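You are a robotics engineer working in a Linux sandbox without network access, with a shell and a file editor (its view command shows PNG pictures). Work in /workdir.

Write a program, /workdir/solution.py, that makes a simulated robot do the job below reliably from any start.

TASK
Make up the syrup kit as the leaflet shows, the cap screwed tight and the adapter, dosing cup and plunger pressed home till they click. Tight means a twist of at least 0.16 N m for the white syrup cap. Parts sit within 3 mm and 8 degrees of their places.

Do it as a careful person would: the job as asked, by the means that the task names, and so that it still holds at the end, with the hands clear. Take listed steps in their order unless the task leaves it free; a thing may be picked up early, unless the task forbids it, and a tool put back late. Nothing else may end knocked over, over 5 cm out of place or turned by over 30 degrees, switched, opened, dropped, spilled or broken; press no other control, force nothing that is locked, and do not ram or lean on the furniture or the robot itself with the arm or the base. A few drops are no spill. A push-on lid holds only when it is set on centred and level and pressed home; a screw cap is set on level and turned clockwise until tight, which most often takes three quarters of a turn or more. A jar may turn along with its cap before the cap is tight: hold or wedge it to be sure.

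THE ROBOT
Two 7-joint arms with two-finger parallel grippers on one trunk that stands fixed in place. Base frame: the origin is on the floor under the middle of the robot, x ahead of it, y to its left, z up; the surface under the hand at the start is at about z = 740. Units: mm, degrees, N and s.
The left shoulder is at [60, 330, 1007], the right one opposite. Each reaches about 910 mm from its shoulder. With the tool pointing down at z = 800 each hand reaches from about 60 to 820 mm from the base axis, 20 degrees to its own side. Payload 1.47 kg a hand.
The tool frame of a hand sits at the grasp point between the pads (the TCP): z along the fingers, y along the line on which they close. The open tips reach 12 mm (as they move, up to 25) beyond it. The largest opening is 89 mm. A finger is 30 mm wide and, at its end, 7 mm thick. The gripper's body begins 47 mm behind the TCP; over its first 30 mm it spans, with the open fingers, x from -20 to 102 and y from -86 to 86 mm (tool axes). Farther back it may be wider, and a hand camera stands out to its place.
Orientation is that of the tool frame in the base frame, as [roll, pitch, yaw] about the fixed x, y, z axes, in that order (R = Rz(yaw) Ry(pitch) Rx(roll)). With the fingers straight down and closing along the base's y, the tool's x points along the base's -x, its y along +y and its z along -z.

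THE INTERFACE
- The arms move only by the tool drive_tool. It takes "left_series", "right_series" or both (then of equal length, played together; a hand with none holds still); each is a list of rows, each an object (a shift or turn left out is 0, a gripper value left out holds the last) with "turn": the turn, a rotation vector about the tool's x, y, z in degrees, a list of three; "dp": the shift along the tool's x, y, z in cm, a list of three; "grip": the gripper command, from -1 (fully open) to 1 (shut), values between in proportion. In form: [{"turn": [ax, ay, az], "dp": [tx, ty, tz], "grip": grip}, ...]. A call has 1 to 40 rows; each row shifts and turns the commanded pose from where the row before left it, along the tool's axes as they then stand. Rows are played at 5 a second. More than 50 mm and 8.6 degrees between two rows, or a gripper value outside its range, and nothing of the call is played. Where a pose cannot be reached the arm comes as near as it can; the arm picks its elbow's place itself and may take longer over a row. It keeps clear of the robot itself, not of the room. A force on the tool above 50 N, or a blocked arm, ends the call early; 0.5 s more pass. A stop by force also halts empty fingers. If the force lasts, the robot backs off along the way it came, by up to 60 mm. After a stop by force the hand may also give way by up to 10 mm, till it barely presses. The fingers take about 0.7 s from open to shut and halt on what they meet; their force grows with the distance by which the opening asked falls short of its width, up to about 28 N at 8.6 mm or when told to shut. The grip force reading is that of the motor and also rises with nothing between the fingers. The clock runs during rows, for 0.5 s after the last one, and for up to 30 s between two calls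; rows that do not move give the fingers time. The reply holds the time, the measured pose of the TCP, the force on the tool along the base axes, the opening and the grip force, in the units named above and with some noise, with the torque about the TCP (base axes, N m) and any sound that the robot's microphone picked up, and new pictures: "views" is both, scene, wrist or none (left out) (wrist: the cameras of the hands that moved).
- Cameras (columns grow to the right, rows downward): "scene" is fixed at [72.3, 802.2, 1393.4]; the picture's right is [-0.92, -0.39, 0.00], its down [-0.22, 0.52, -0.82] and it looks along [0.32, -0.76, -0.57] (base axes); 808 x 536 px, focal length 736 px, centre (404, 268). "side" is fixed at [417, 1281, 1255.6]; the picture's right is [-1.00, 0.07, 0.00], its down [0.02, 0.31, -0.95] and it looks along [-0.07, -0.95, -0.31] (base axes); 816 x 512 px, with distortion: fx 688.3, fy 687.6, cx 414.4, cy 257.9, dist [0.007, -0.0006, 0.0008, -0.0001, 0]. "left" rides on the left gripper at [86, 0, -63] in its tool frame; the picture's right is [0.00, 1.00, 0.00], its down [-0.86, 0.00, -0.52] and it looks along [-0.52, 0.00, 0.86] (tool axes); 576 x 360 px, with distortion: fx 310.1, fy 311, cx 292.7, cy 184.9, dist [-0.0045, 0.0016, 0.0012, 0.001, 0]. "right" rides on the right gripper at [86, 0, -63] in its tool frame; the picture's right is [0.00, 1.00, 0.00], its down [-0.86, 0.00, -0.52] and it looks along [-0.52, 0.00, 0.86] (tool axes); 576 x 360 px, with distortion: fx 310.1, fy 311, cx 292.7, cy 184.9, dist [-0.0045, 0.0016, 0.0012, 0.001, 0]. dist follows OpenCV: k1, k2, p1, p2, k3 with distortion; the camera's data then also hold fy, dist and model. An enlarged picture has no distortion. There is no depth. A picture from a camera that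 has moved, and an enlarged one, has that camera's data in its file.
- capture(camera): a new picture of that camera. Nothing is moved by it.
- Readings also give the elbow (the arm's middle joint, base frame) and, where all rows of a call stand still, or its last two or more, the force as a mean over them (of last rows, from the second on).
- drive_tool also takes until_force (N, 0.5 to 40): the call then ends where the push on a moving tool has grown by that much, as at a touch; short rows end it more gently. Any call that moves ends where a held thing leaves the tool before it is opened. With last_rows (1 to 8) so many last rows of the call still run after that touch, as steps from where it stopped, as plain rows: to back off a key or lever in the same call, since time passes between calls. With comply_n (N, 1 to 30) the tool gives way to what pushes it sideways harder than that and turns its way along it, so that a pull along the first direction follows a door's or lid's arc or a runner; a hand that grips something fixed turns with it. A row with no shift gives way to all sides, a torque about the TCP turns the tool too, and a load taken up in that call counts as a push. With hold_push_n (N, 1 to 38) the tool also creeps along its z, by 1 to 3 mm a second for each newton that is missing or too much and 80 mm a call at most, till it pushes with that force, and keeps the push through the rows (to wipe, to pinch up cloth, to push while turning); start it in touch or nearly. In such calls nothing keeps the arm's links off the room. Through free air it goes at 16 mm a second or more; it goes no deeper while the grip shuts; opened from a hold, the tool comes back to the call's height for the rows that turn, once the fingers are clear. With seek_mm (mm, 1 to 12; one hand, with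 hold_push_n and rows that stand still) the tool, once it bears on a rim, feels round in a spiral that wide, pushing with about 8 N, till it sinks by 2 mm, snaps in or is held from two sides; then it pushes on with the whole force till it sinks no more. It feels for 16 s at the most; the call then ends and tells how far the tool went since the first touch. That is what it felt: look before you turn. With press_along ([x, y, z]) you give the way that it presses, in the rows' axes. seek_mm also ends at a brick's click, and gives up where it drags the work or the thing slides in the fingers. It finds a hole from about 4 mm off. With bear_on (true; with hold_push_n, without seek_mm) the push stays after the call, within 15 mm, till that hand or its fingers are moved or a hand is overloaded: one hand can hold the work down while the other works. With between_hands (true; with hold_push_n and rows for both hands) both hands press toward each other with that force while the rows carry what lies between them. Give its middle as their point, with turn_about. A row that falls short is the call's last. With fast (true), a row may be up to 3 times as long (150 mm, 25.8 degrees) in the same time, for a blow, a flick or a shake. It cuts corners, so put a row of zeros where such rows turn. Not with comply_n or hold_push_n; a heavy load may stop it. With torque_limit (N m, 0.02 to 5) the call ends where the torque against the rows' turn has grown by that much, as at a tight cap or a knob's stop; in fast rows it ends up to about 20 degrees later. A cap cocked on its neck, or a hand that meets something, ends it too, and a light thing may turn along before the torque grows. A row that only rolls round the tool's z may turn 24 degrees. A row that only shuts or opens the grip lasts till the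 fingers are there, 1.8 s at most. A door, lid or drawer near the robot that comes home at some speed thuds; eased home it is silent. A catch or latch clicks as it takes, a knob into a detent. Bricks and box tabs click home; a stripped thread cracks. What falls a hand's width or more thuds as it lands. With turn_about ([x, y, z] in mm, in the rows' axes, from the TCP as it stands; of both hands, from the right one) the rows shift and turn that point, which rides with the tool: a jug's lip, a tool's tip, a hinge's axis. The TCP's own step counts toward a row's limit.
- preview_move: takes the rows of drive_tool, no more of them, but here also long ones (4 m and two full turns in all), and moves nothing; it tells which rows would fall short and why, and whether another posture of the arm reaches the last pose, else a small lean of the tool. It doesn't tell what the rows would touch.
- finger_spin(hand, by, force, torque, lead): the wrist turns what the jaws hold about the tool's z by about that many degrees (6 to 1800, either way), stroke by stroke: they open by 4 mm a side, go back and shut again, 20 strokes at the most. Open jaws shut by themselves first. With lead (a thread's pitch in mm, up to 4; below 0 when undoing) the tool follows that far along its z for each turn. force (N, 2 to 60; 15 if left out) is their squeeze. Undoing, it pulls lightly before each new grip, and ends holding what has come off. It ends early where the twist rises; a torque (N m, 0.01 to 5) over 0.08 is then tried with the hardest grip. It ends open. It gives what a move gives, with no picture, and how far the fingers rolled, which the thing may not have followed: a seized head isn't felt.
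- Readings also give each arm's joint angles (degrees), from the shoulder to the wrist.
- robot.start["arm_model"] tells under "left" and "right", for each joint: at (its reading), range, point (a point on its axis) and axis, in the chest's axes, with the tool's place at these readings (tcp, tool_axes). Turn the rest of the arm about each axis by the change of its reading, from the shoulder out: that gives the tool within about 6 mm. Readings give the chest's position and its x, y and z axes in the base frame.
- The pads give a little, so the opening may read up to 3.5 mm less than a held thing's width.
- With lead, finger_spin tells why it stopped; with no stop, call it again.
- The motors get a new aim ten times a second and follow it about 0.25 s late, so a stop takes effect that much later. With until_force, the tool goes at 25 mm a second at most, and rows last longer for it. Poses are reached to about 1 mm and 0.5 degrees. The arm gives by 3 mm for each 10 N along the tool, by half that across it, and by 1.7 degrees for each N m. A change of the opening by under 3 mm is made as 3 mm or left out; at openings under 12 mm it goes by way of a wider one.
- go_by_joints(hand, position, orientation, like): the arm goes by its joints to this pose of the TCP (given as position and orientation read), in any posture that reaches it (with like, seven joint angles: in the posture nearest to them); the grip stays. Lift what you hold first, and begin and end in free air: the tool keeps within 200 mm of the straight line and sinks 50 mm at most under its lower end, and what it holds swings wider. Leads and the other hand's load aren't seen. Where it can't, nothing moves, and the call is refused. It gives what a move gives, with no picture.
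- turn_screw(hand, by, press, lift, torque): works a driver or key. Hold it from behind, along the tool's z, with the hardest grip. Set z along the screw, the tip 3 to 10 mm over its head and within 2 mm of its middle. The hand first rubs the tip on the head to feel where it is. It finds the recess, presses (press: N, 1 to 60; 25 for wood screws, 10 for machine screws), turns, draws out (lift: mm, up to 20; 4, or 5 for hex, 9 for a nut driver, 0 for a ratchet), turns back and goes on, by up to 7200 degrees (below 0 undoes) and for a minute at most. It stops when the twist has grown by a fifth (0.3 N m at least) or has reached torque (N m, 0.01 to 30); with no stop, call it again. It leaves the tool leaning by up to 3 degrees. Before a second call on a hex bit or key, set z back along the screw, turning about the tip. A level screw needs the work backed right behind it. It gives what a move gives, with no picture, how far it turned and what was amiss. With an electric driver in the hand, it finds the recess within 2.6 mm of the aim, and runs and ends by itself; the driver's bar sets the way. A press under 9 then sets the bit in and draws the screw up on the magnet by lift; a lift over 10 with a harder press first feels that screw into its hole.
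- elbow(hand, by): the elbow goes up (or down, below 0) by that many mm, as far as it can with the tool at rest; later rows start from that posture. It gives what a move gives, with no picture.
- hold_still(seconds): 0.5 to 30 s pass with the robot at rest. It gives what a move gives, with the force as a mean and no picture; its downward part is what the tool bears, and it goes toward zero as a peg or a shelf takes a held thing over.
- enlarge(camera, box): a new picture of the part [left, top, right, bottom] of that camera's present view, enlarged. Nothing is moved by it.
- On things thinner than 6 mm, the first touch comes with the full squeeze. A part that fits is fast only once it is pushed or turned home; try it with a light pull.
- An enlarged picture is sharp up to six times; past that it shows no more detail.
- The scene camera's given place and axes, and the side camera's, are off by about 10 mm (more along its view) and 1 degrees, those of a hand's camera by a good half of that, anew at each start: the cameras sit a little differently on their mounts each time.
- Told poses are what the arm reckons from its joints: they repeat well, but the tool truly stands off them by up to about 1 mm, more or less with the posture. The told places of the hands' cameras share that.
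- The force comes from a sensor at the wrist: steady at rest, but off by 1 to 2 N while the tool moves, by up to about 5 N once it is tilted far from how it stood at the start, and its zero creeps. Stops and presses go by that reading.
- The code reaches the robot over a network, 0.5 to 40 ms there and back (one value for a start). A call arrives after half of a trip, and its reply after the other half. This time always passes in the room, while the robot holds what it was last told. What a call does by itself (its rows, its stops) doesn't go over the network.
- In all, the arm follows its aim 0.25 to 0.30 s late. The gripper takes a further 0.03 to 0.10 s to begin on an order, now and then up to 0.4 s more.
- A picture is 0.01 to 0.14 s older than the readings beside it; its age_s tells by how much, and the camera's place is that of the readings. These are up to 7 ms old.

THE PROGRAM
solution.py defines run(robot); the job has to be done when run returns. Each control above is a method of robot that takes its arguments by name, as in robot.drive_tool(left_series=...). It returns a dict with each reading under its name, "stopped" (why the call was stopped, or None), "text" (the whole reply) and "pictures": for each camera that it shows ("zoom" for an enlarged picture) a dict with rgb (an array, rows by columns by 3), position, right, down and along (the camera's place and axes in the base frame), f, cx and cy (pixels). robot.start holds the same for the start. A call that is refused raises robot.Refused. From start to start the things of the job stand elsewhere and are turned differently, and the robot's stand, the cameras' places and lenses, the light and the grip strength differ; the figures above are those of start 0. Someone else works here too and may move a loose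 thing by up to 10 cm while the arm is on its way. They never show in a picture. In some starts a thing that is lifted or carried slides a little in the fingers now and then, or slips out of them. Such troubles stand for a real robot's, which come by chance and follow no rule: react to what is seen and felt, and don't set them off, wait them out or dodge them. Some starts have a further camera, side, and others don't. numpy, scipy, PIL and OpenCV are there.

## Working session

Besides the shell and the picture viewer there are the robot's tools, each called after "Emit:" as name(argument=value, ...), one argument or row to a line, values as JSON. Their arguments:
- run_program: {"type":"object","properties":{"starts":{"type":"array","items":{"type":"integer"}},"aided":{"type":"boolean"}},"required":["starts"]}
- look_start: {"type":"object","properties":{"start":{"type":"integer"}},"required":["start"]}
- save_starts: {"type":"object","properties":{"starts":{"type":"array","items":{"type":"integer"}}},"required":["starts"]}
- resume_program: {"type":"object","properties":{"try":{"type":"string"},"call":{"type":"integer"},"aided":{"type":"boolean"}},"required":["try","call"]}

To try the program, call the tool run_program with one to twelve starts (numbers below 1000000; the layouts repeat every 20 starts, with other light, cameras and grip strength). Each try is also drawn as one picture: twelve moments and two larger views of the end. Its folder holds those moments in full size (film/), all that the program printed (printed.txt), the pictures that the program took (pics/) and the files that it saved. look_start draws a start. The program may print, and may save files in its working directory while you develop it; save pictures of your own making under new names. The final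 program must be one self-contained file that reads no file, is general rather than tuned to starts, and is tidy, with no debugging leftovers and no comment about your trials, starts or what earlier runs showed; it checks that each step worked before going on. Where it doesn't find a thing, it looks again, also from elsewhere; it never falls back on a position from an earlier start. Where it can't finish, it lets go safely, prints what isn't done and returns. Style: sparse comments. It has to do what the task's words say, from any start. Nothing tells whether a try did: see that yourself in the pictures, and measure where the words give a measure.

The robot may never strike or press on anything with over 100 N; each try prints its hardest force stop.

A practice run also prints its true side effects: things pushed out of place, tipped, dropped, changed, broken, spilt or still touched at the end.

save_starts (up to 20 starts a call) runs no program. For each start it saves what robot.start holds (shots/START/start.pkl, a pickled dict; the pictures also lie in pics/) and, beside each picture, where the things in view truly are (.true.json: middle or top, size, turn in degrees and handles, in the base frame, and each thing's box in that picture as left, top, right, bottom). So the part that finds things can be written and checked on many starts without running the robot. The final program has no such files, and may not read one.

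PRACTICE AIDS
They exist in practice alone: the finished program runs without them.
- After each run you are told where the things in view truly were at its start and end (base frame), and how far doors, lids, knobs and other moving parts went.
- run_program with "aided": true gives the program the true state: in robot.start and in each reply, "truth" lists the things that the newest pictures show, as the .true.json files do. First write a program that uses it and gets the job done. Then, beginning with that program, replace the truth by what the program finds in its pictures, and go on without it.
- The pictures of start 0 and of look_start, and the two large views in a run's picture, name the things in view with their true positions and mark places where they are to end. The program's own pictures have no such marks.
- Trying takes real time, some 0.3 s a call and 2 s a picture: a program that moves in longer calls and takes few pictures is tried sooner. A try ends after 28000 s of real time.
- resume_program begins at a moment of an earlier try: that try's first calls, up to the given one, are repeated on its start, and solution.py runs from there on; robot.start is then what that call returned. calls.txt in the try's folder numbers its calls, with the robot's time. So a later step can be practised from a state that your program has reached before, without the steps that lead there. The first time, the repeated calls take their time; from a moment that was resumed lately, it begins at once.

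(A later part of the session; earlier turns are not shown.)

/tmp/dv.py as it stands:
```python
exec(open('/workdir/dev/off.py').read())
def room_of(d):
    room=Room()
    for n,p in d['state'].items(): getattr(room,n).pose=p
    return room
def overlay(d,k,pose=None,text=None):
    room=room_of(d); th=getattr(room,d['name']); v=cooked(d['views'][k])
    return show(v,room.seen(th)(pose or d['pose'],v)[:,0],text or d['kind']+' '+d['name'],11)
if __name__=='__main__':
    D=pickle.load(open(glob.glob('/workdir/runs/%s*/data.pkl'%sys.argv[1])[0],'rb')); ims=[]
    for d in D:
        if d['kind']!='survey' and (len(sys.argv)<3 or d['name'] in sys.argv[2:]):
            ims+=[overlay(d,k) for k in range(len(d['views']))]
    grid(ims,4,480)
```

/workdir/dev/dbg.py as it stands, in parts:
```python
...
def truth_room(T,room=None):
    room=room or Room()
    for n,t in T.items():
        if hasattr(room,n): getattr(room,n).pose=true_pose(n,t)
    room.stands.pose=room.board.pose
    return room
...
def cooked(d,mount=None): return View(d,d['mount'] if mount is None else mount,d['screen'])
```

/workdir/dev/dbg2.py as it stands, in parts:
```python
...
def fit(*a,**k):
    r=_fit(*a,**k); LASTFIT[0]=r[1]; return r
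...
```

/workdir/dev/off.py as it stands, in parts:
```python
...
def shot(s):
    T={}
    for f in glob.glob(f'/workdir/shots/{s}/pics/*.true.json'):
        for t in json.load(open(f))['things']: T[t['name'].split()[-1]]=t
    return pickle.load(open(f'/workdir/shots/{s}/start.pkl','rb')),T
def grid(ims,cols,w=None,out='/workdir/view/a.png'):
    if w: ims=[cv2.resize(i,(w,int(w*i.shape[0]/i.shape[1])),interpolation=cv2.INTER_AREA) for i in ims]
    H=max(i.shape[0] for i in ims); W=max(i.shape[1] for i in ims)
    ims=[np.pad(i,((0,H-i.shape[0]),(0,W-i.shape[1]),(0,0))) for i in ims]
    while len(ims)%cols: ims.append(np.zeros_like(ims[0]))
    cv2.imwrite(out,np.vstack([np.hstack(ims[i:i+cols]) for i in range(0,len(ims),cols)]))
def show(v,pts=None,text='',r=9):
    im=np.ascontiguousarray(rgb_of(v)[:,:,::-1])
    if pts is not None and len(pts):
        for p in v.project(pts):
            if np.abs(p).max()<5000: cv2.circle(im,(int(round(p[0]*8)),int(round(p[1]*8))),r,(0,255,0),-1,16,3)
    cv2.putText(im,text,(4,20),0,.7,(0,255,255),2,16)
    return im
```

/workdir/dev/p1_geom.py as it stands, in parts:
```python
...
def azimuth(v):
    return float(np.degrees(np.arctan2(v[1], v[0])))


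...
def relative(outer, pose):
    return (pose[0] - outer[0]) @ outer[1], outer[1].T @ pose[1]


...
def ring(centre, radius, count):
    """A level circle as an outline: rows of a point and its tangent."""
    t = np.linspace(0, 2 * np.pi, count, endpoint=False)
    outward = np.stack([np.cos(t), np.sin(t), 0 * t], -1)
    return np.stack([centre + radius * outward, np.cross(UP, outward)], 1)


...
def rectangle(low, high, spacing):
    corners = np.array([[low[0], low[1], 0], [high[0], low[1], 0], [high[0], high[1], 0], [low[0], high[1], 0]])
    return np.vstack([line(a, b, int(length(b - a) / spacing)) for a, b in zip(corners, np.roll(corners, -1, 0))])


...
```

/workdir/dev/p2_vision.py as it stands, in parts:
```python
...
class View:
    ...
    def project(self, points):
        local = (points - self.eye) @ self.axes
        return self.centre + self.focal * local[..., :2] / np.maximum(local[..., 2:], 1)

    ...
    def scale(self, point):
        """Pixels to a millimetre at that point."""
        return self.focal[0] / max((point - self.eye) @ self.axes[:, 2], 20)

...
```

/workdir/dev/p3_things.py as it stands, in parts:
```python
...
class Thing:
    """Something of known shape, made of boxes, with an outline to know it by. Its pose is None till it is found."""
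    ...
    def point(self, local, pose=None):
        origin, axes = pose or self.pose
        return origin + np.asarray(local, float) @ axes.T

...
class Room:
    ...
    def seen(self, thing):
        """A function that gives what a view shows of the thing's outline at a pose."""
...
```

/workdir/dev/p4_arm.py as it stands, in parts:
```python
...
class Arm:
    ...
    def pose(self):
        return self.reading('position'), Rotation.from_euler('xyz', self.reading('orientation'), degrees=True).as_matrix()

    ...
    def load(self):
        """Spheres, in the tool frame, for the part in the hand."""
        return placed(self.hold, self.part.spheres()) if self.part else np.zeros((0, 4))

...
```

View /workdir/start0/pics/000_scene.png

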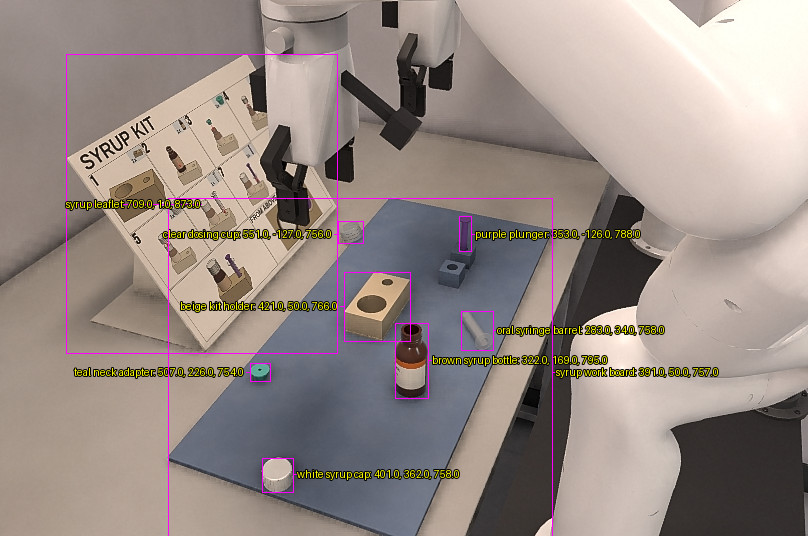

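```bash
cd /workdir; cat dev/off.py; tail -30 runs/027_start12/printed.txt | cut -c1-260; ls runs/027_start12 runs/027_start12/film; cat shots/12/pics/000_scene.true.json | head -c 2500
```

```text
import glob,sys,json,os
for f in sorted(glob.glob('/workdir/dev/p[0-9]*.py'))+['/workdir/dev/dbg.py']: exec(compile(open(f).read(),f,'exec'))
class Rb:
    def __init__(s,st): s.start=st
def shot(s):
    T={}
    for f in glob.glob(f'/workdir/shots/{s}/pics/*.true.json'):
        for t in json.load(open(f))['things']: T[t['name'].split()[-1]]=t
    return pickle.load(open(f'/workdir/shots/{s}/start.pkl','rb')),T
def grid(ims,cols,w=None,out='/workdir/view/a.png'):
    if w: ims=[cv2.resize(i,(w,int(w*i.shape[0]/i.shape[1])),interpolation=cv2.INTER_AREA) for i in ims]
    H=max(i.shape[0] for i in ims); W=max(i.shape[1] for i in ims)
    ims=[np.pad(i,((0,H-i.shape[0]),(0,W-i.shape[1]),(0,0))) for i in ims]
    while len(ims)%cols: ims.append(np.zeros_like(ims[0]))
    cv2.imwrite(out,np.vstack([np.hstack(ims[i:i+cols]) for i in range(0,len(ims),cols)]))
def show(v,pts=None,text='',r=9):
    im=np.ascontiguousarray(rgb_of(v)[:,:,::-1])
    if pts is not None and len(pts):
        for p in v.project(pts):
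            if np.abs(p).max()<5000: cv2.circle(im,(int(round(p[0]*8)),int(round(p[1]*8))),r,(0,255,0),-1,16,3)
    cv2.putText(im,text,(4,20),0,.7,(0,255,255),2,16)
    return im
  #215 look_in_hand l cap sup 0.74 moved [-0.26 -0.13  0.54] 1.9 err [0.15 0.39 0.13] 1.9
     l drive t 261.7 [453.5, 64.5, 868.8] F [0.6, -0.2, 0.4] Tz -0.01 w 31.1 stop 10 (left): FORCE
#220 screw left 
  #232 look l cap sup 0.42 moved [ 1.78 -1.04  2.21] 1.0 err [0.37 0.34 0.56] 1.0
#232 tighten cap
  #240 look l cap sup 0.65 moved [-0.    0.52  0.77] 1.8 err [0.36 0.86 1.33] 1.0
  #247 look l cap sup 0.76 moved [-0.05 -0.76 -1.42] 1.3 err [ 0.31  0.1  -0.09] 1.0
#250 screw left 
  #265 look l cap sup 0.78 moved [ 0.97 -0.78 -1.6 ] 0.5 err [-0.72  0.32  0.31] 1.3
#271 screw left 
  #286 look l cap sup 0.70 moved [ 1.36 -0.5  -0.44] 0.4 err [-0.36 -0.19  0.87] 1.0
#292 screw left 
     l drive t 389.5 [456.7, 61.5, 861.6] F [0.2, 0.2, 1.1] Tz -0.01 w 31.1 stop 22 (left): the torque grew by the amount asked
#300 pick_up cup
  #314 look r cup sup 0.47 moved [ 0.26 -0.17 -1.13] 0.6 err [ 0.26 -0.17 -1.13] 0.6
#321 set_in 
  #329 look r cap sup 0.44 moved [-0.17 -0.99 -0.65] 0.2 err [-0.54 -0.18  0.23] 1.1
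  #331 look_in_hand r cup sup 0.90 moved [-1.48 -0.3   0.13] 1.4 err [-1.09 -0.74 -2.26] 0.7
     r drive t 433.8 [458.3, 62.5, 885.4] F [-0.4, 0.1, 0.1] Tz 0.01 w 34.4 stop 5 (right): FORCE
     r drive t 437.0 [459.8, 63.4, 867.7] F [-0.6, 0.0, 1.7] Tz 0.0 w 34.4 the right tool went since the first touch: [0.8, 0.2, -17.0] stop 3 (right): it sank and bears again, or is held from two sides
  #344 look r cup sup 0.80 moved [0.95 0.9  0.94] 0.2 err [ 0.42 -0.27 -0.84] 0.2
#344 press cup
  #352 look r cup sup 0.71 moved [ 0.01 -0.18  0.22] 0.1 err [ 0.42 -0.45 -0.61] 0.2
     r drive t 458.4 [458.5, 61.2, 878.3] F [-0.5, -0.1, 0.5] Tz 0.0 w 0.0 stop 5 (right): FORCE
     r drive t 463.0 [458.3, 61.0, 876.4] F [-1.5, -0.6, 17.9] Tz -0.01 w 0.0 heard: snap
#362 pick_up barrel
  #378 look l barrel sup 0.98 moved [-3.68 -3.57  0.  ] 1.6 err [-2.15 -0.04  0.  ] 2.6
  #387 look l barrel sup 0.95 moved [ 0.03 -0.27  1.08] 0.2 err [-2.11 -0.31  1.08] 2.7
     l drive t 497.8 [406.0, -39.1, 789.6] F [-0.1, 0.8, 0.5] Tz 0.08 w 20.9 stop 5 (left): FORCE
TROUBLE the fingers met something beside the barrel
runs/027_start12:
calls.txt
data.pkl
film
film.png
pics
printed.txt
solution.py

runs/027_start12/film:
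00_0s.png
01_23s.png
02_45s.png
03_74s.png
04_97s.png
05_126s.png
06_168s.png
07_209s.png
08_262s.png
09_332s.png
10_415s.png
11_498s.png
{"time_s": 0.0, "things": [{"name": "beige kit holder", "centre": [451.0, 43.0, 766.0], "size": [104.0, 56.0, 36.0], "yaw": -93.0, "tilt": 0, "foot_top_z": [748.0, 784.0], "box": [357, 312, 440, 370]}, {"name": "brown syrup bottle", "centre": [351.0, 102.0, 795.0], "size": [40.0, 40.0, 94.0], "yaw": -47.0, "tilt": 0, "foot_top_z": [748.0, 842.0], "box": [432, 244, 463, 303]}, {"name": "oral syringe barrel", "centre": [423.0, -48.0, 758.0], "size": [26.0, 26.0, 76.0], "yaw": -134.0, "tilt": 85, "foot_top_z": [742.0, 774.0], "box": [313, 299, 363, 339]}, {"name": "teal neck adapter", "centre": [441.0, 234.0, 754.0], "size": [24.0, 24.0, 13.0], "yaw": -175.0, "tilt": 0, "foot_top_z": [748.0, 761.0], "box": [532, 340, 551, 357]}, {"name": "white syrup cap", "centre": [376.0, 208.0, 758.0], "size": [32.0, 32.0, 20.0], "yaw": -53.0, "tilt": 0, "foot_top_z": [748.0, 768.0], "box": [508, 295, 533, 321]}, {"name": "clear dosing cup", "centre": [509.0, -56.0, 759.0], "size": [36.0, 36.0, 22.0], "yaw": 81.0, "tilt": 0, "foot_top_z": [748.0, 769.0], "box": [305, 360, 334, 392]}, {"name": "purple plunger", "centre": [373.0, -128.0, 788.0], "size": [18.0, 18.0, 80.0], "yaw": -93.0, "tilt": 0, "foot_top_z": [748.0, 828.0], "box": [272, 253, 289, 286]}, {"name": "syrup work board", "centre": [421.0, 45.0, 757.0], "size": [660.0, 300.0, 34.0], "yaw": -93.0, "tilt": 0, "foot_top_z": [740.0, 774.0], "box": [135, 229, 657, 467]}, {"name": "syrup leaflet", "centre": [744.0, 62.0, 873.0], "size": [420.0, 193.0, 265.0], "yaw": -87.0, "tilt": 0, "foot_top_z": [740.0, 1005.0], "box": [131, 486, 615, 536]}]}
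```

```bash
cd /workdir; cat > /tmp/a.py <<'E'
exec(open('/tmp/dv.py').read().split("if __name__")[0])
D=pickle.load(open('/workdir/runs/027_start12/data.pkl','rb'))
ims=[]
for d in D:
    if d['kind']=='survey':
        room=room_of(d); v=cooked(d['wide'])
        pts=np.vstack([ (rectangle(b[0],b[1],3)[:,0]+[0,0,26]) for b in room.stands.boxes]); pts=room.stands.point(pts)
        im=show(v,pts,'',4); c=v.project(pts).mean(0).astype(int)
        x0,y0=np.clip(c-[60,45],0,None)
        ims.append(cv2.resize(im[y0:y0+90,x0:x0+120],(600,450),interpolation=cv2.INTER_CUBIC))
        if 'plunger' in d['zoom']:
            ims.append(cv2.resize(show(cooked(d['zoom']['plunger']),pts,'',8),(720,450)))
grid(ims,3,520)
E
python3 /tmp/a.py
```

```text
Traceback (most recent call last):
  File "/tmp/a.py", line 10, in <module>
    ims.append(cv2.resize(im[y0:y0+90,x0:x0+120],(600,450),interpolation=cv2.INTER_CUBIC))
               ~~~~~~~~~~^^^^^^^^^^^^^^^^^^^^^^^^^^^^^^^^^^^^^^^^^^^^^^^^^^^^^^^^^^^^^^^^
cv2.error: OpenCV(4.12.0) /io/opencv/modules/imgproc/src/resize.cpp:4208: error: (-215:Assertion failed) !ssize.empty() in function 'resize'
```

View /workdir/view/a.png

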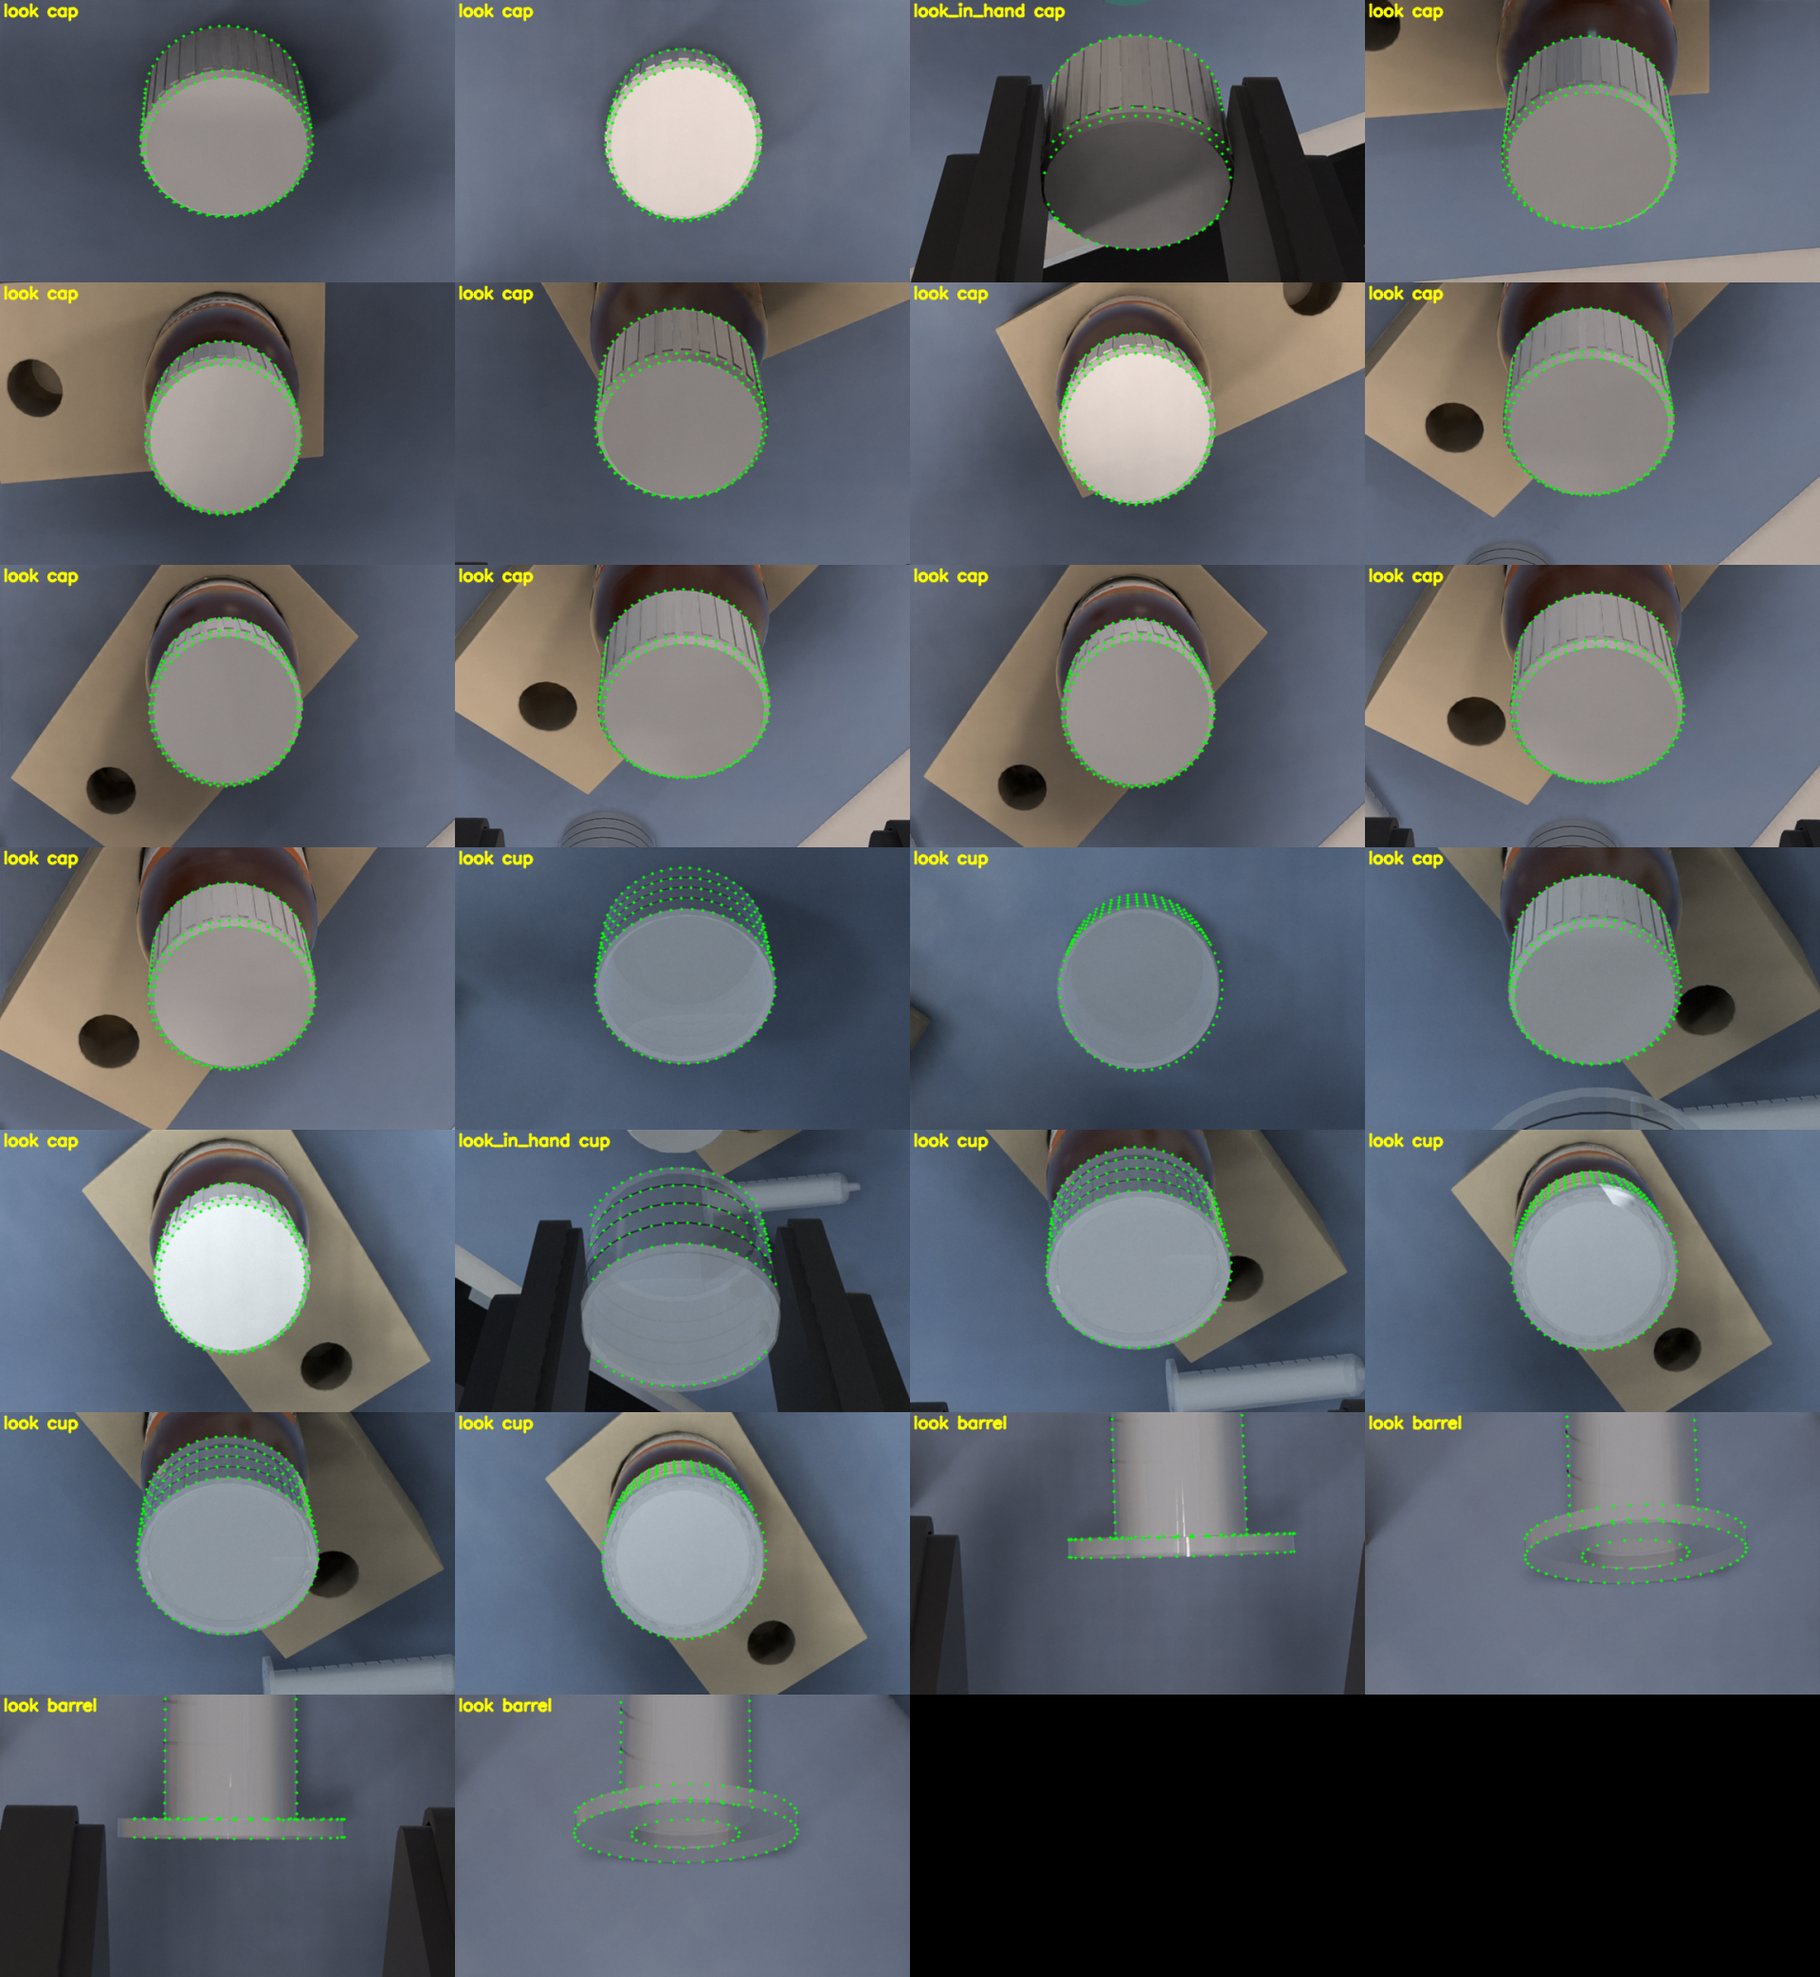

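View /workdir/runs/027_start12/film/11_498s.png

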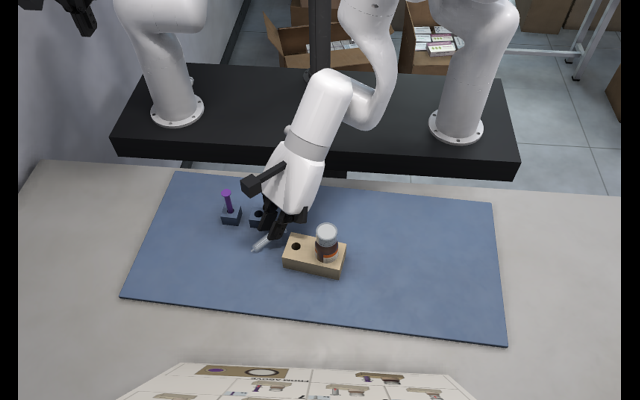

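```bash
cd /workdir; cat > /tmp/a.py <<'E'
exec(open('/tmp/dv.py').read().split("if __name__")[0])
D=pickle.load(open('/workdir/runs/027_start12/data.pkl','rb'))
ims=[]
for d in D:
    if d['kind']=='survey':
        room=room_of(d); v=cooked(d['wide'])
        pts=np.vstack([ (rectangle(b[0],b[1],3)[:,0]+[0,0,26]) for b in room.stands.boxes]); pts=room.stands.point(pts)
        for n in('plunger','barrel'):
          if n in d['zoom']:
            ims.append(show(cooked(d['zoom'][n]),pts,'',8))
grid(ims,3,620)
E
python3 /tmp/a.py
```

```text
(no output)
```

View /workdir/view/a.png

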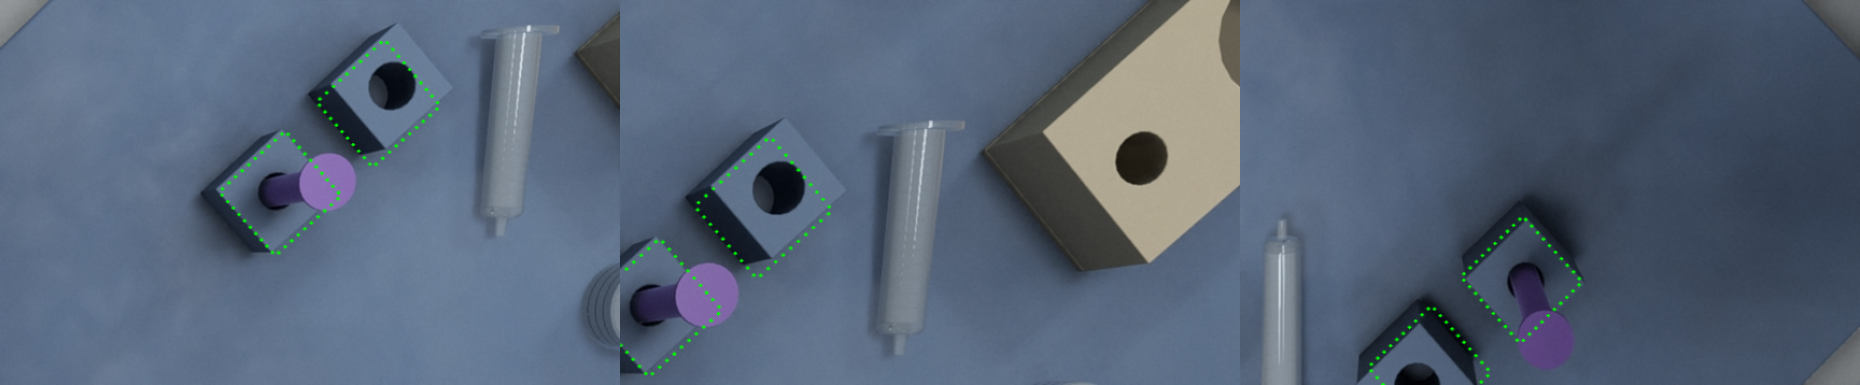

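```bash
cd /workdir; cat > /tmp/a.py <<'E'
exec(open('/tmp/dv.py').read().split("if __name__")[0])
D=pickle.load(open('/workdir/runs/027_start12/data.pkl','rb'))
views=[]
for d in D:
    if d['kind']=='survey':
        room=room_of(d)
        views+=[cooked(d['zoom'][n]) for n in('plunger','barrel') if n in d['zoom']]
        T=d['T']
ims=[]
print(room.board.pose[0],azimuth(room.board.pose[1][:,0]),room.holder.pose[0],azimuth(room.holder.pose[1][:,0]))
for y,r in((-175,6.6),(-120,8.18)):
  for h in (15,15.5,16):
    th=Thing('s',np.vstack([rectangle((-h,-h),(h,h),2),ring([0,0,0],r,30)]),[((-16,-16,-26),(16,16,0))])
    p=room.board.point([-40,y,26]),room.board.pose[1]
    vs=[v for v in views if len(room.seen(th)(p,v))>30]
    room.stands.pose=None
    p,s=fit(room.seen(th),p,vs,[5,5,2,.1,.1,2],3)
    print(y,h,relative(room.board.pose,p)[0],s,len(vs))
    if h==16: ims+=[show(v,room.seen(th)(p,v)[:,0],'',8) for v in vs]
grid(ims,3,620)
for s in range(20):
    st,T=shot(s); R=truth_room(T); print(s,relative(R.board.pose,R.plunger.pose)[0] if R.plunger.pose else None,end=';')
E
python3 /tmp/a.py
```

```text
[421.23  44.68 748.08] -2.53663388002006 [451.12  42.66 784.15] -92.60457878162511
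-175 15 [ -40.59 -175.47   25.52] 0.39 3
-175 15.5 [ -40.52 -175.77   26.1 ] 0.545 3
-175 16 [ -40.66 -175.45   25.6 ] 0.7511737089201878 3
-120 15 [ -39.95 -120.93   26.6 ] 0.26126126126126126 3
-120 15.5 [ -40.15 -120.55   25.14] 0.49327354260089684 3
-120 16 [ -40.47 -120.36   25.44] 0.8260869565217391 3
0 [ -41.07 -175.31   80.  ];1 [ -39.28 -174.69   80.  ];2 [ -41.96 -174.76   80.  ];3 [ -40.12 -174.71   80.  ];4 [ -40.94 -175.74   80.  ];5 [ -39.96 -174.72   80.  ];6 [ -40.12 -174.71   80.  ];7 [ -39.07 -175.34   80.  ];8 [ -40.94 -175.74   80.  ];9 [ -40.07 -175.33   80.  ];10 [ -40.94 -174.28   80.  ];11 [ -41.22 -175.08   80.  ];12 [ -38.88 -175.28   80.  ];13 [ -42.12 -174.64   80.  ];14 [ -41.17 -174.08   80.  ];15 [ -39. -176.   80.];16 [ -39.88 -175.33   80.  ];17 [ -40.12 -174.71   80.  ];18 [ -39.22 -175.19   80.  ];19 [ -38.88 -175.28   80.  ];
```

```bash
cd /workdir; cat dev/c1.py dev/c3.py dev/c4.py; grep -n "mount" runs/027_start12/printed.txt; sed -n 355,366p runs/027_start12/calls.txt | cut -c1-200; cat /tmp/flat.py | head -20; head -60 runs/027_start12/printed.txt | cut -c1-200
```

```text
def run(robot):
    T=truth(robot.start); room=Room(); L,R=arms_for(robot,room); out=[]
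    for a in sorted((L,R),key=lambda a:-abs(a.pose[0][1])): a.park()
    for a in (L,R):
        for x,y,yaw,tilt in((340,200,180,22),(540,160,0,38)):
            Rm=downward(yaw,tilt); a.go(np.array([x,y*a.chain.side,1200])-Rm@CAMERA_PLACE,Rm); a.rest()
            r=robot.capture(camera=a.hand); T=truth(r); v=View(r['pictures'][a.hand],a.mount,a.screen()); z={}
            tr_=truth_room(T)
            for p in tr_.parts+[tr_.holder]:
                if p.pose is None: continue
                c=np.vstack(p.hulls()); m=c.mean(0)
                if v.shows(c).all() and (p is tr_.holder or (m[1]*a.chain.side>-20 and (m[0]<470 if yaw else m[0]>400))): z[p.name]=raw(a.close_up(c,12) if p is tr_.holder else a.close_up(m,62 if p.height>50 else 40))
            out.append(dict(hand=a.hand,wide=raw(v),zoom=z))
        a.park()
    dump('survey',dict(views=out,T=T))
def run(robot):
    robot=Tap(robot); ROBOT.append(robot); job=Job(robot); room=job.room
    try:
        for a in sorted(job.arms,key=lambda a:-abs(a.pose[0][1])): a.park()
        job.eyes.find_fixtures(); print(*[err(n,getattr(room,n).pose) for n in('board','leaflet','plunger')])
        for p in room.parts[:5]: p.pose=true_pose(p.name,KNOWN[p.name])
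        for p in room.parts:
            c=p.point([0,0,-min(p.height/2,26)]); views=[]; a=job.arms[0 if c[1]>0 else 1]; a.other.park()
            for tilt,dist,yaws in((-42,190,range(0,360,15)),(-15,190,range(0,360,15)),(20,200,range(0,360,15))):
                if p is room.barrel and tilt<-20: tilt=5
                poses=[viewpoint(c,y,tilt,dist,(0,-.25)) for y in yaws]; q,ok=a.postures(*map(np.array,zip(*poses))); g=np.where(ok,np.minimum(a.clearance(q),25)-np.abs(q[:,4])/10,-99)
                i=g.argmax()
                if g[i]<3: continue
                try: a.travel(q[i],poses[i])
                except Trouble: continue
                a.rest(1); views.append(raw(a.close_up(p.hulls()[0] if p is not room.bottle else p.point(ring([0,0,-20],20,12)[:,0]),4 if p is not room.bottle else 14)))
                if p is room.plunger: views.append(raw(a.close_up(p.point([0,0,-8]),14)))
            DATA.append(dict(kind='profile',name=p.name,views=views,state=state(room),pose=p.pose,T=now_truth()))
    except Trouble as e: print('TROUBLE',e)
    finally: dump('data',DATA)
def run(robot):
    robot=Tap(robot); ROBOT.append(robot); job=Job(robot); room=truth_room(KNOWN,job.room); H=room.holder
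    for a in sorted(job.arms,key=lambda a:-abs(a.pose[0][1])): a.park()
    a=job.arms[1]; out=[]
    for yaw in (-30,100):
        R=downward(yaw); p0=H.pose[0]+[0,0,110]; a.go(p0,R)
        for d in ([0,0,0],[-50,0,0],[0,0,0],[0,40,0],[0,0,0],[0,-40,0],[0,0,0],[0,0,-70],[0,0,0],[-50,0,-70],[30,0,0],[0,0,0]):
            a.move(p0+R@d,R); a.rest(); r0=a.pose
            px,dep=a.pixels(H.hulls()[0][1::2]); lo=np.clip(px.min(0)-20,0,CAMERA_SIZE); hi=np.clip(px.max(0)+20,0,CAMERA_SIZE)
            r=robot.enlarge(camera=a.hand,box=[int(v) for v in (*lo,*hi)]); pic=r['pictures']['zoom']
            out.append(dict(d=d,pose=r0,pic=pic,screen=a.screen(),joints=a.joints,keys={k:v for k,v in r.items() if k.startswith('right')}))
    dump('data',dict(out=out,T=now_truth(),start={k:v for k,v in robot.start.items() if k!='pictures'}))
1:mount [-4.82  0.96  5.06 -0.46  0.02 -0.25] err [-0.41  0.62  0.18] 0.0
2:mount [-2.99 -3.14  4.37 -0.02 -0.22  0.65] err [ 0.12 -0.34  0.15] 0.0
38:     l drive t 389.5 [456.7, 61.5, 861.6] F [0.2, 0.2, 1.1] Tz -0.01 w 31.1 stop 22 (left): the torque grew by the amount asked
355 456.1 s drive_tool
356 456.9 s drive_tool
357 458.4 s drive_tool
358 459.9 s drive_tool
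359 461.4 s drive_tool
360 463.0 s drive_tool
361 464.1 s drive_tool
362 465.3 s drive_tool
363 467.9 s go_by_joints
364 469.2 s go_by_joints
365 470.4 s go_by_joints
366 471.7 s go_by_joints
exec(open('/workdir/dev/off.py').read())
def surveys():
    for f in sorted(glob.glob('/workdir/runs/*/survey.pkl')): yield int(f.split('start')[1].split('/')[0]),pickle.load(open(f,'rb'))
if __name__=='__main__':
  for s,d in surveys():
    TR=truth_room(d['T']); line_=[]; t0=time.time()
    for n in('board','holder','leaflet'):
        line_.append('| '+n[0])
        for v in d['views']:
            room=Room(); th=getattr(room,n); pose,m=room.find_flat(th,cooked(v['wide'])); tp=getattr(TR,n).pose
            line_.append('%.2f/%3.0f/%2.0f'%(m,min(length(pose[0]-tp[0]),999),min(length(rotvec(pose[1]@tp[1].T)),99)))
    print(s,*line_,round(time.time()-t0))
mount [-4.82  0.96  5.06 -0.46  0.02 -0.25] err [-0.41  0.62  0.18] 0.0
mount [-2.99 -3.14  4.37 -0.02 -0.22  0.65] err [ 0.12 -0.34  0.15] 0.0
err [ 0.23 -0.32  0.08] 0.3 err [-2.51 -1.13  3.23] 0.8 err [ 1.83 -0.74 -0.43] 0.0
#91 pick_up bottle
  #100 look r bottle sup 0.77 moved [ 0.55 -0.6   0.59] 0.6 err [ 0.55 -0.6   0.59] 0.6
#107 set_in 
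  #115 look r holder sup 0.95 moved [ 0.03 -0.16 -0.02] 0.1 err [ 0.14 -0.5   0.13] 0.1
  #117 look_in_hand r bottle sup 0.69 moved [-0.14 -0.42 -0.02] 0.6 err [-1.15 -0.44 -0.  ] 0.1
     r drive t 156.5 [453.0, 64.1, 854.9] F [-0.2, 0.1, -0.2] Tz 0.0 w 23.9 stop 19 (right): FORCE
  #131 look r bottle sup 0.89 moved [ 0.77 -0.59 -0.63] 0.5 err [-0.1  -0.06  0.49] 0.5
#131 pick_up adapter
  #143 look l adapter sup 0.92 moved [-0.5   0.16  1.04] 0.5 err [-0.5   0.16  1.04] 0.5
#147 set_in 
  #155 look l bottle sup 0.84 moved [-0.14  0.57  0.24] 0.4 err [-0.23  0.51  0.73] 0.4
  #157 look_in_hand l adapter sup 0.96 moved [ 0.24 -0.09 -0.15] 0.5 err [-0.58  0.72 -0.61] 0.6
     l drive t 200.5 [453.6, 64.4, 871.0] F [0.0, 0.1, 0.2] Tz 0.0 w 23.9 stop 8 (left): FORCE
  #171 look l adapter sup 0.92 moved [0.14 0.27 0.19] 0.6 err [-0.09  0.78  0.22] 0.6
#171 press adapter
  #179 look l adapter sup 0.95 moved [ 0.28 -0.24  0.62] 0.8 err [0.19 0.54 0.84] 1.4
     l drive t 221.2 [453.1, 64.4, 873.0] F [0.1, -0.2, 0.4] Tz -0.01 w 0.0 stop 5 (left): FORCE
     l drive t 227.3 [452.9, 64.5, 871.1] F [-0.7, 0.5, 24.1] Tz 0.0 w 0.0 heard: snap
#190 pick_up cap
  #198 look l cap sup 0.67 moved [0.35 0.01 1.27] 1.0 err [0.35 0.01 1.27] 1.0
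#205 set_in 
  #213 look l adapter sup 0.96 moved [ 0.39 -0.17 -1.49] 1.6 err [-0.42  0.37  0.15] 0.2
  #215 look_in_hand l cap sup 0.74 moved [-0.26 -0.13  0.54] 1.9 err [0.15 0.39 0.13] 1.9
     l drive t 261.7 [453.5, 64.5, 868.8] F [0.6, -0.2, 0.4] Tz -0.01 w 31.1 stop 10 (left): FORCE
#220 screw left 
  #232 look l cap sup 0.42 moved [ 1.78 -1.04  2.21] 1.0 err [0.37 0.34 0.56] 1.0
#232 tighten cap
  #240 look l cap sup 0.65 moved [-0.    0.52  0.77] 1.8 err [0.36 0.86 1.33] 1.0
  #247 look l cap sup 0.76 moved [-0.05 -0.76 -1.42] 1.3 err [ 0.31  0.1  -0.09] 1.0
#250 screw left 
  #265 look l cap sup 0.78 moved [ 0.97 -0.78 -1.6 ] 0.5 err [-0.72  0.32  0.31] 1.3
#271 screw left 
  #286 look l cap sup 0.70 moved [ 1.36 -0.5  -0.44] 0.4 err [-0.36 -0.19  0.87] 1.0
#292 screw left 
     l drive t 389.5 [456.7, 61.5, 861.6] F [0.2, 0.2, 1.1] Tz -0.01 w 31.1 stop 22 (left): the torque grew by the amount asked
#300 pick_up cup
  #314 look r cup sup 0.47 moved [ 0.26 -0.17 -1.13] 0.6 err [ 0.26 -0.17 -1.13] 0.6
#321 set_in 
  #329 look r cap sup 0.44 moved [-0.17 -0.99 -0.65] 0.2 err [-0.54 -0.18  0.23] 1.1
  #331 look_in_hand r cup sup 0.90 moved [-1.48 -0.3   0.13] 1.4 err [-1.09 -0.74 -2.26] 0.7
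     r drive t 433.8 [458.3, 62.5, 885.4] F [-0.4, 0.1, 0.1] Tz 0.01 w 34.4 stop 5 (right): FORCE
     r drive t 437.0 [459.8, 63.4, 867.7] F [-0.6, 0.0, 1.7] Tz 0.0 w 34.4 the right tool went since the first touch: [0.8, 0.2, -17.0] stop 3 (right): it sank and bears again, or is held from two sid
  #344 look r cup sup 0.80 moved [0.95 0.9  0.94] 0.2 err [ 0.42 -0.27 -0.84] 0.2
#344 press cup
  #352 look r cup sup 0.71 moved [ 0.01 -0.18  0.22] 0.1 err [ 0.42 -0.45 -0.61] 0.2
     r drive t 458.4 [458.5, 61.2, 878.3] F [-0.5, -0.1, 0.5] Tz 0.0 w 0.0 stop 5 (right): FORCE
     r drive t 463.0 [458.3, 61.0, 876.4] F [-1.5, -0.6, 17.9] Tz -0.01 w 0.0 heard: snap
#362 pick_up barrel
  #378 look l barrel sup 0.98 moved [-3.68 -3.57  0.  ] 1.6 err [-2.15 -0.04  0.  ] 2.6
  #387 look l barrel sup 0.95 moved [ 0.03 -0.27  1.08] 0.2 err [-2.11 -0.31  1.08] 2.7
     l drive t 497.8 [406.0, -39.1, 789.6] F [-0.1, 0.8, 0.5] Tz 0.08 w 20.9 stop 5 (left): FORCE
TROUBLE the fingers met something beside the barrel
```

```bash
cd /workdir; cat > /tmp/a.py <<'E'
exec(open('/tmp/dv.py').read().split("if __name__")[0])
D=pickle.load(open('/workdir/runs/026_start12/data.pkl','rb'))
ims=[]
for d in D:
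    if d['name']=='cap':
        for v in d['views']: ims.append(show(cooked(v))); print(cooked(v).size,cooked(v).scale(d['pose'][0]))
D=pickle.load(open('/workdir/runs/027_start12/data.pkl','rb'))
for d in D:
    if d.get('name')=='cap' and d['kind']=='look_in_hand': ims.append(show(cooked(d['views'][0])))
grid(ims,2,800)
E
python3 /tmp/a.py
```

```text
[576 358] 8.288972976293186
[576 358] 7.8355070003832505
[576 358] 8.725011154163376
```

View /workdir/view/a.png

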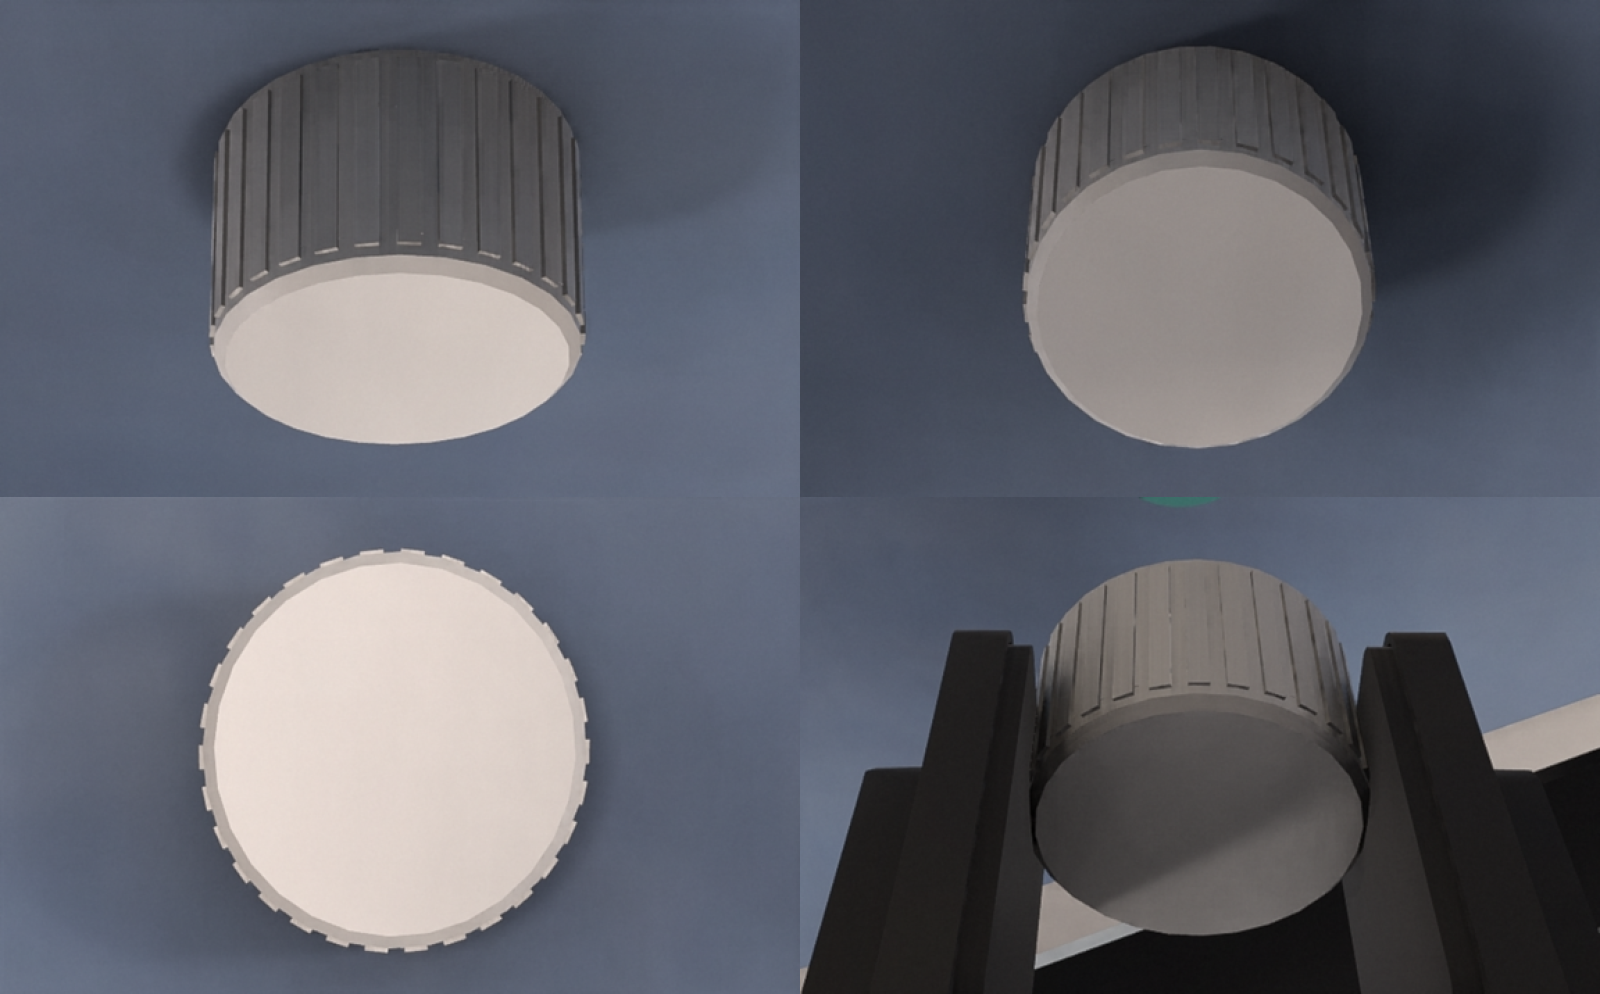

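```bash
cd /workdir; cat > /tmp/a.py <<'E'
exec(open('/tmp/dv.py').read().split("if __name__")[0])
D=pickle.load(open('/workdir/runs/026_start12/data.pkl','rb'))
ims=[]
def st(v):
    im=show(v).astype(float); lo,hi=np.percentile(im,[.5,99.5]); return np.clip((im-lo)/(hi-lo)*255,0,255).astype('u1')
for d in D:
    if d['name']=='cup':
        for v in d['views']: ims.append(st(cooked(v)))
D=pickle.load(open('/workdir/runs/027_start12/data.pkl','rb'))
for d in D:
    if d.get('name')=='cup' and d['kind']=='look_in_hand': ims.append(st(cooked(d['views'][0])))
grid(ims,2,800)
E
python3 /tmp/a.py; cat /tmp/pr.py
```

```text
exec(open('/tmp/dv.py').read().split("if __name__")[0])
D=pickle.load(open(glob.glob('/workdir/runs/026*/data.pkl')[0],'rb'))
ims=[]
for d in D:
    if d['name'] not in sys.argv[1:]: continue
    room=room_of(d); th=getattr(room,d['name']); V=[cooked(v) for v in d['views']]
    tl=3 if d['name'] in('barrel','plunger') else .01
    pose=d['pose']
    for reach in (3,1): pose,s=fit(room.seen(th),pose,V,[3,3,3,tl,tl,tl],reach)
    print(d['name'],pose[0],pose[1][:,2],s,len(V))
    for v in V:
        q,s=fit(room.seen(th),pose,[v],[.4,.4,.4,.01,.01,.01],.8); print('  ',q[0]-pose[0],round(s,2))
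        im=rgb_of(v)[:,:,::-1]; im=(np.clip(im/np.percentile(im,99.5),0,1)**.8*255).astype('u1'); k=1.6
        im=cv2.resize(im,None,fx=k,fy=k,interpolation=cv2.INTER_CUBIC)
        for px in v.project(room.seen(th)(q,v)[:,0]): cv2.circle(im,(((px+.5)*k-.5)*8).round().astype(int).tolist(),10,(0,0,255),-1,16,3)
        w=im.shape[1]; ims.append(im[:,w//2-310:w//2+310] if d['name']!='barrel' else im)
grid(ims,3 if 'barrel' not in sys.argv else 2)
```

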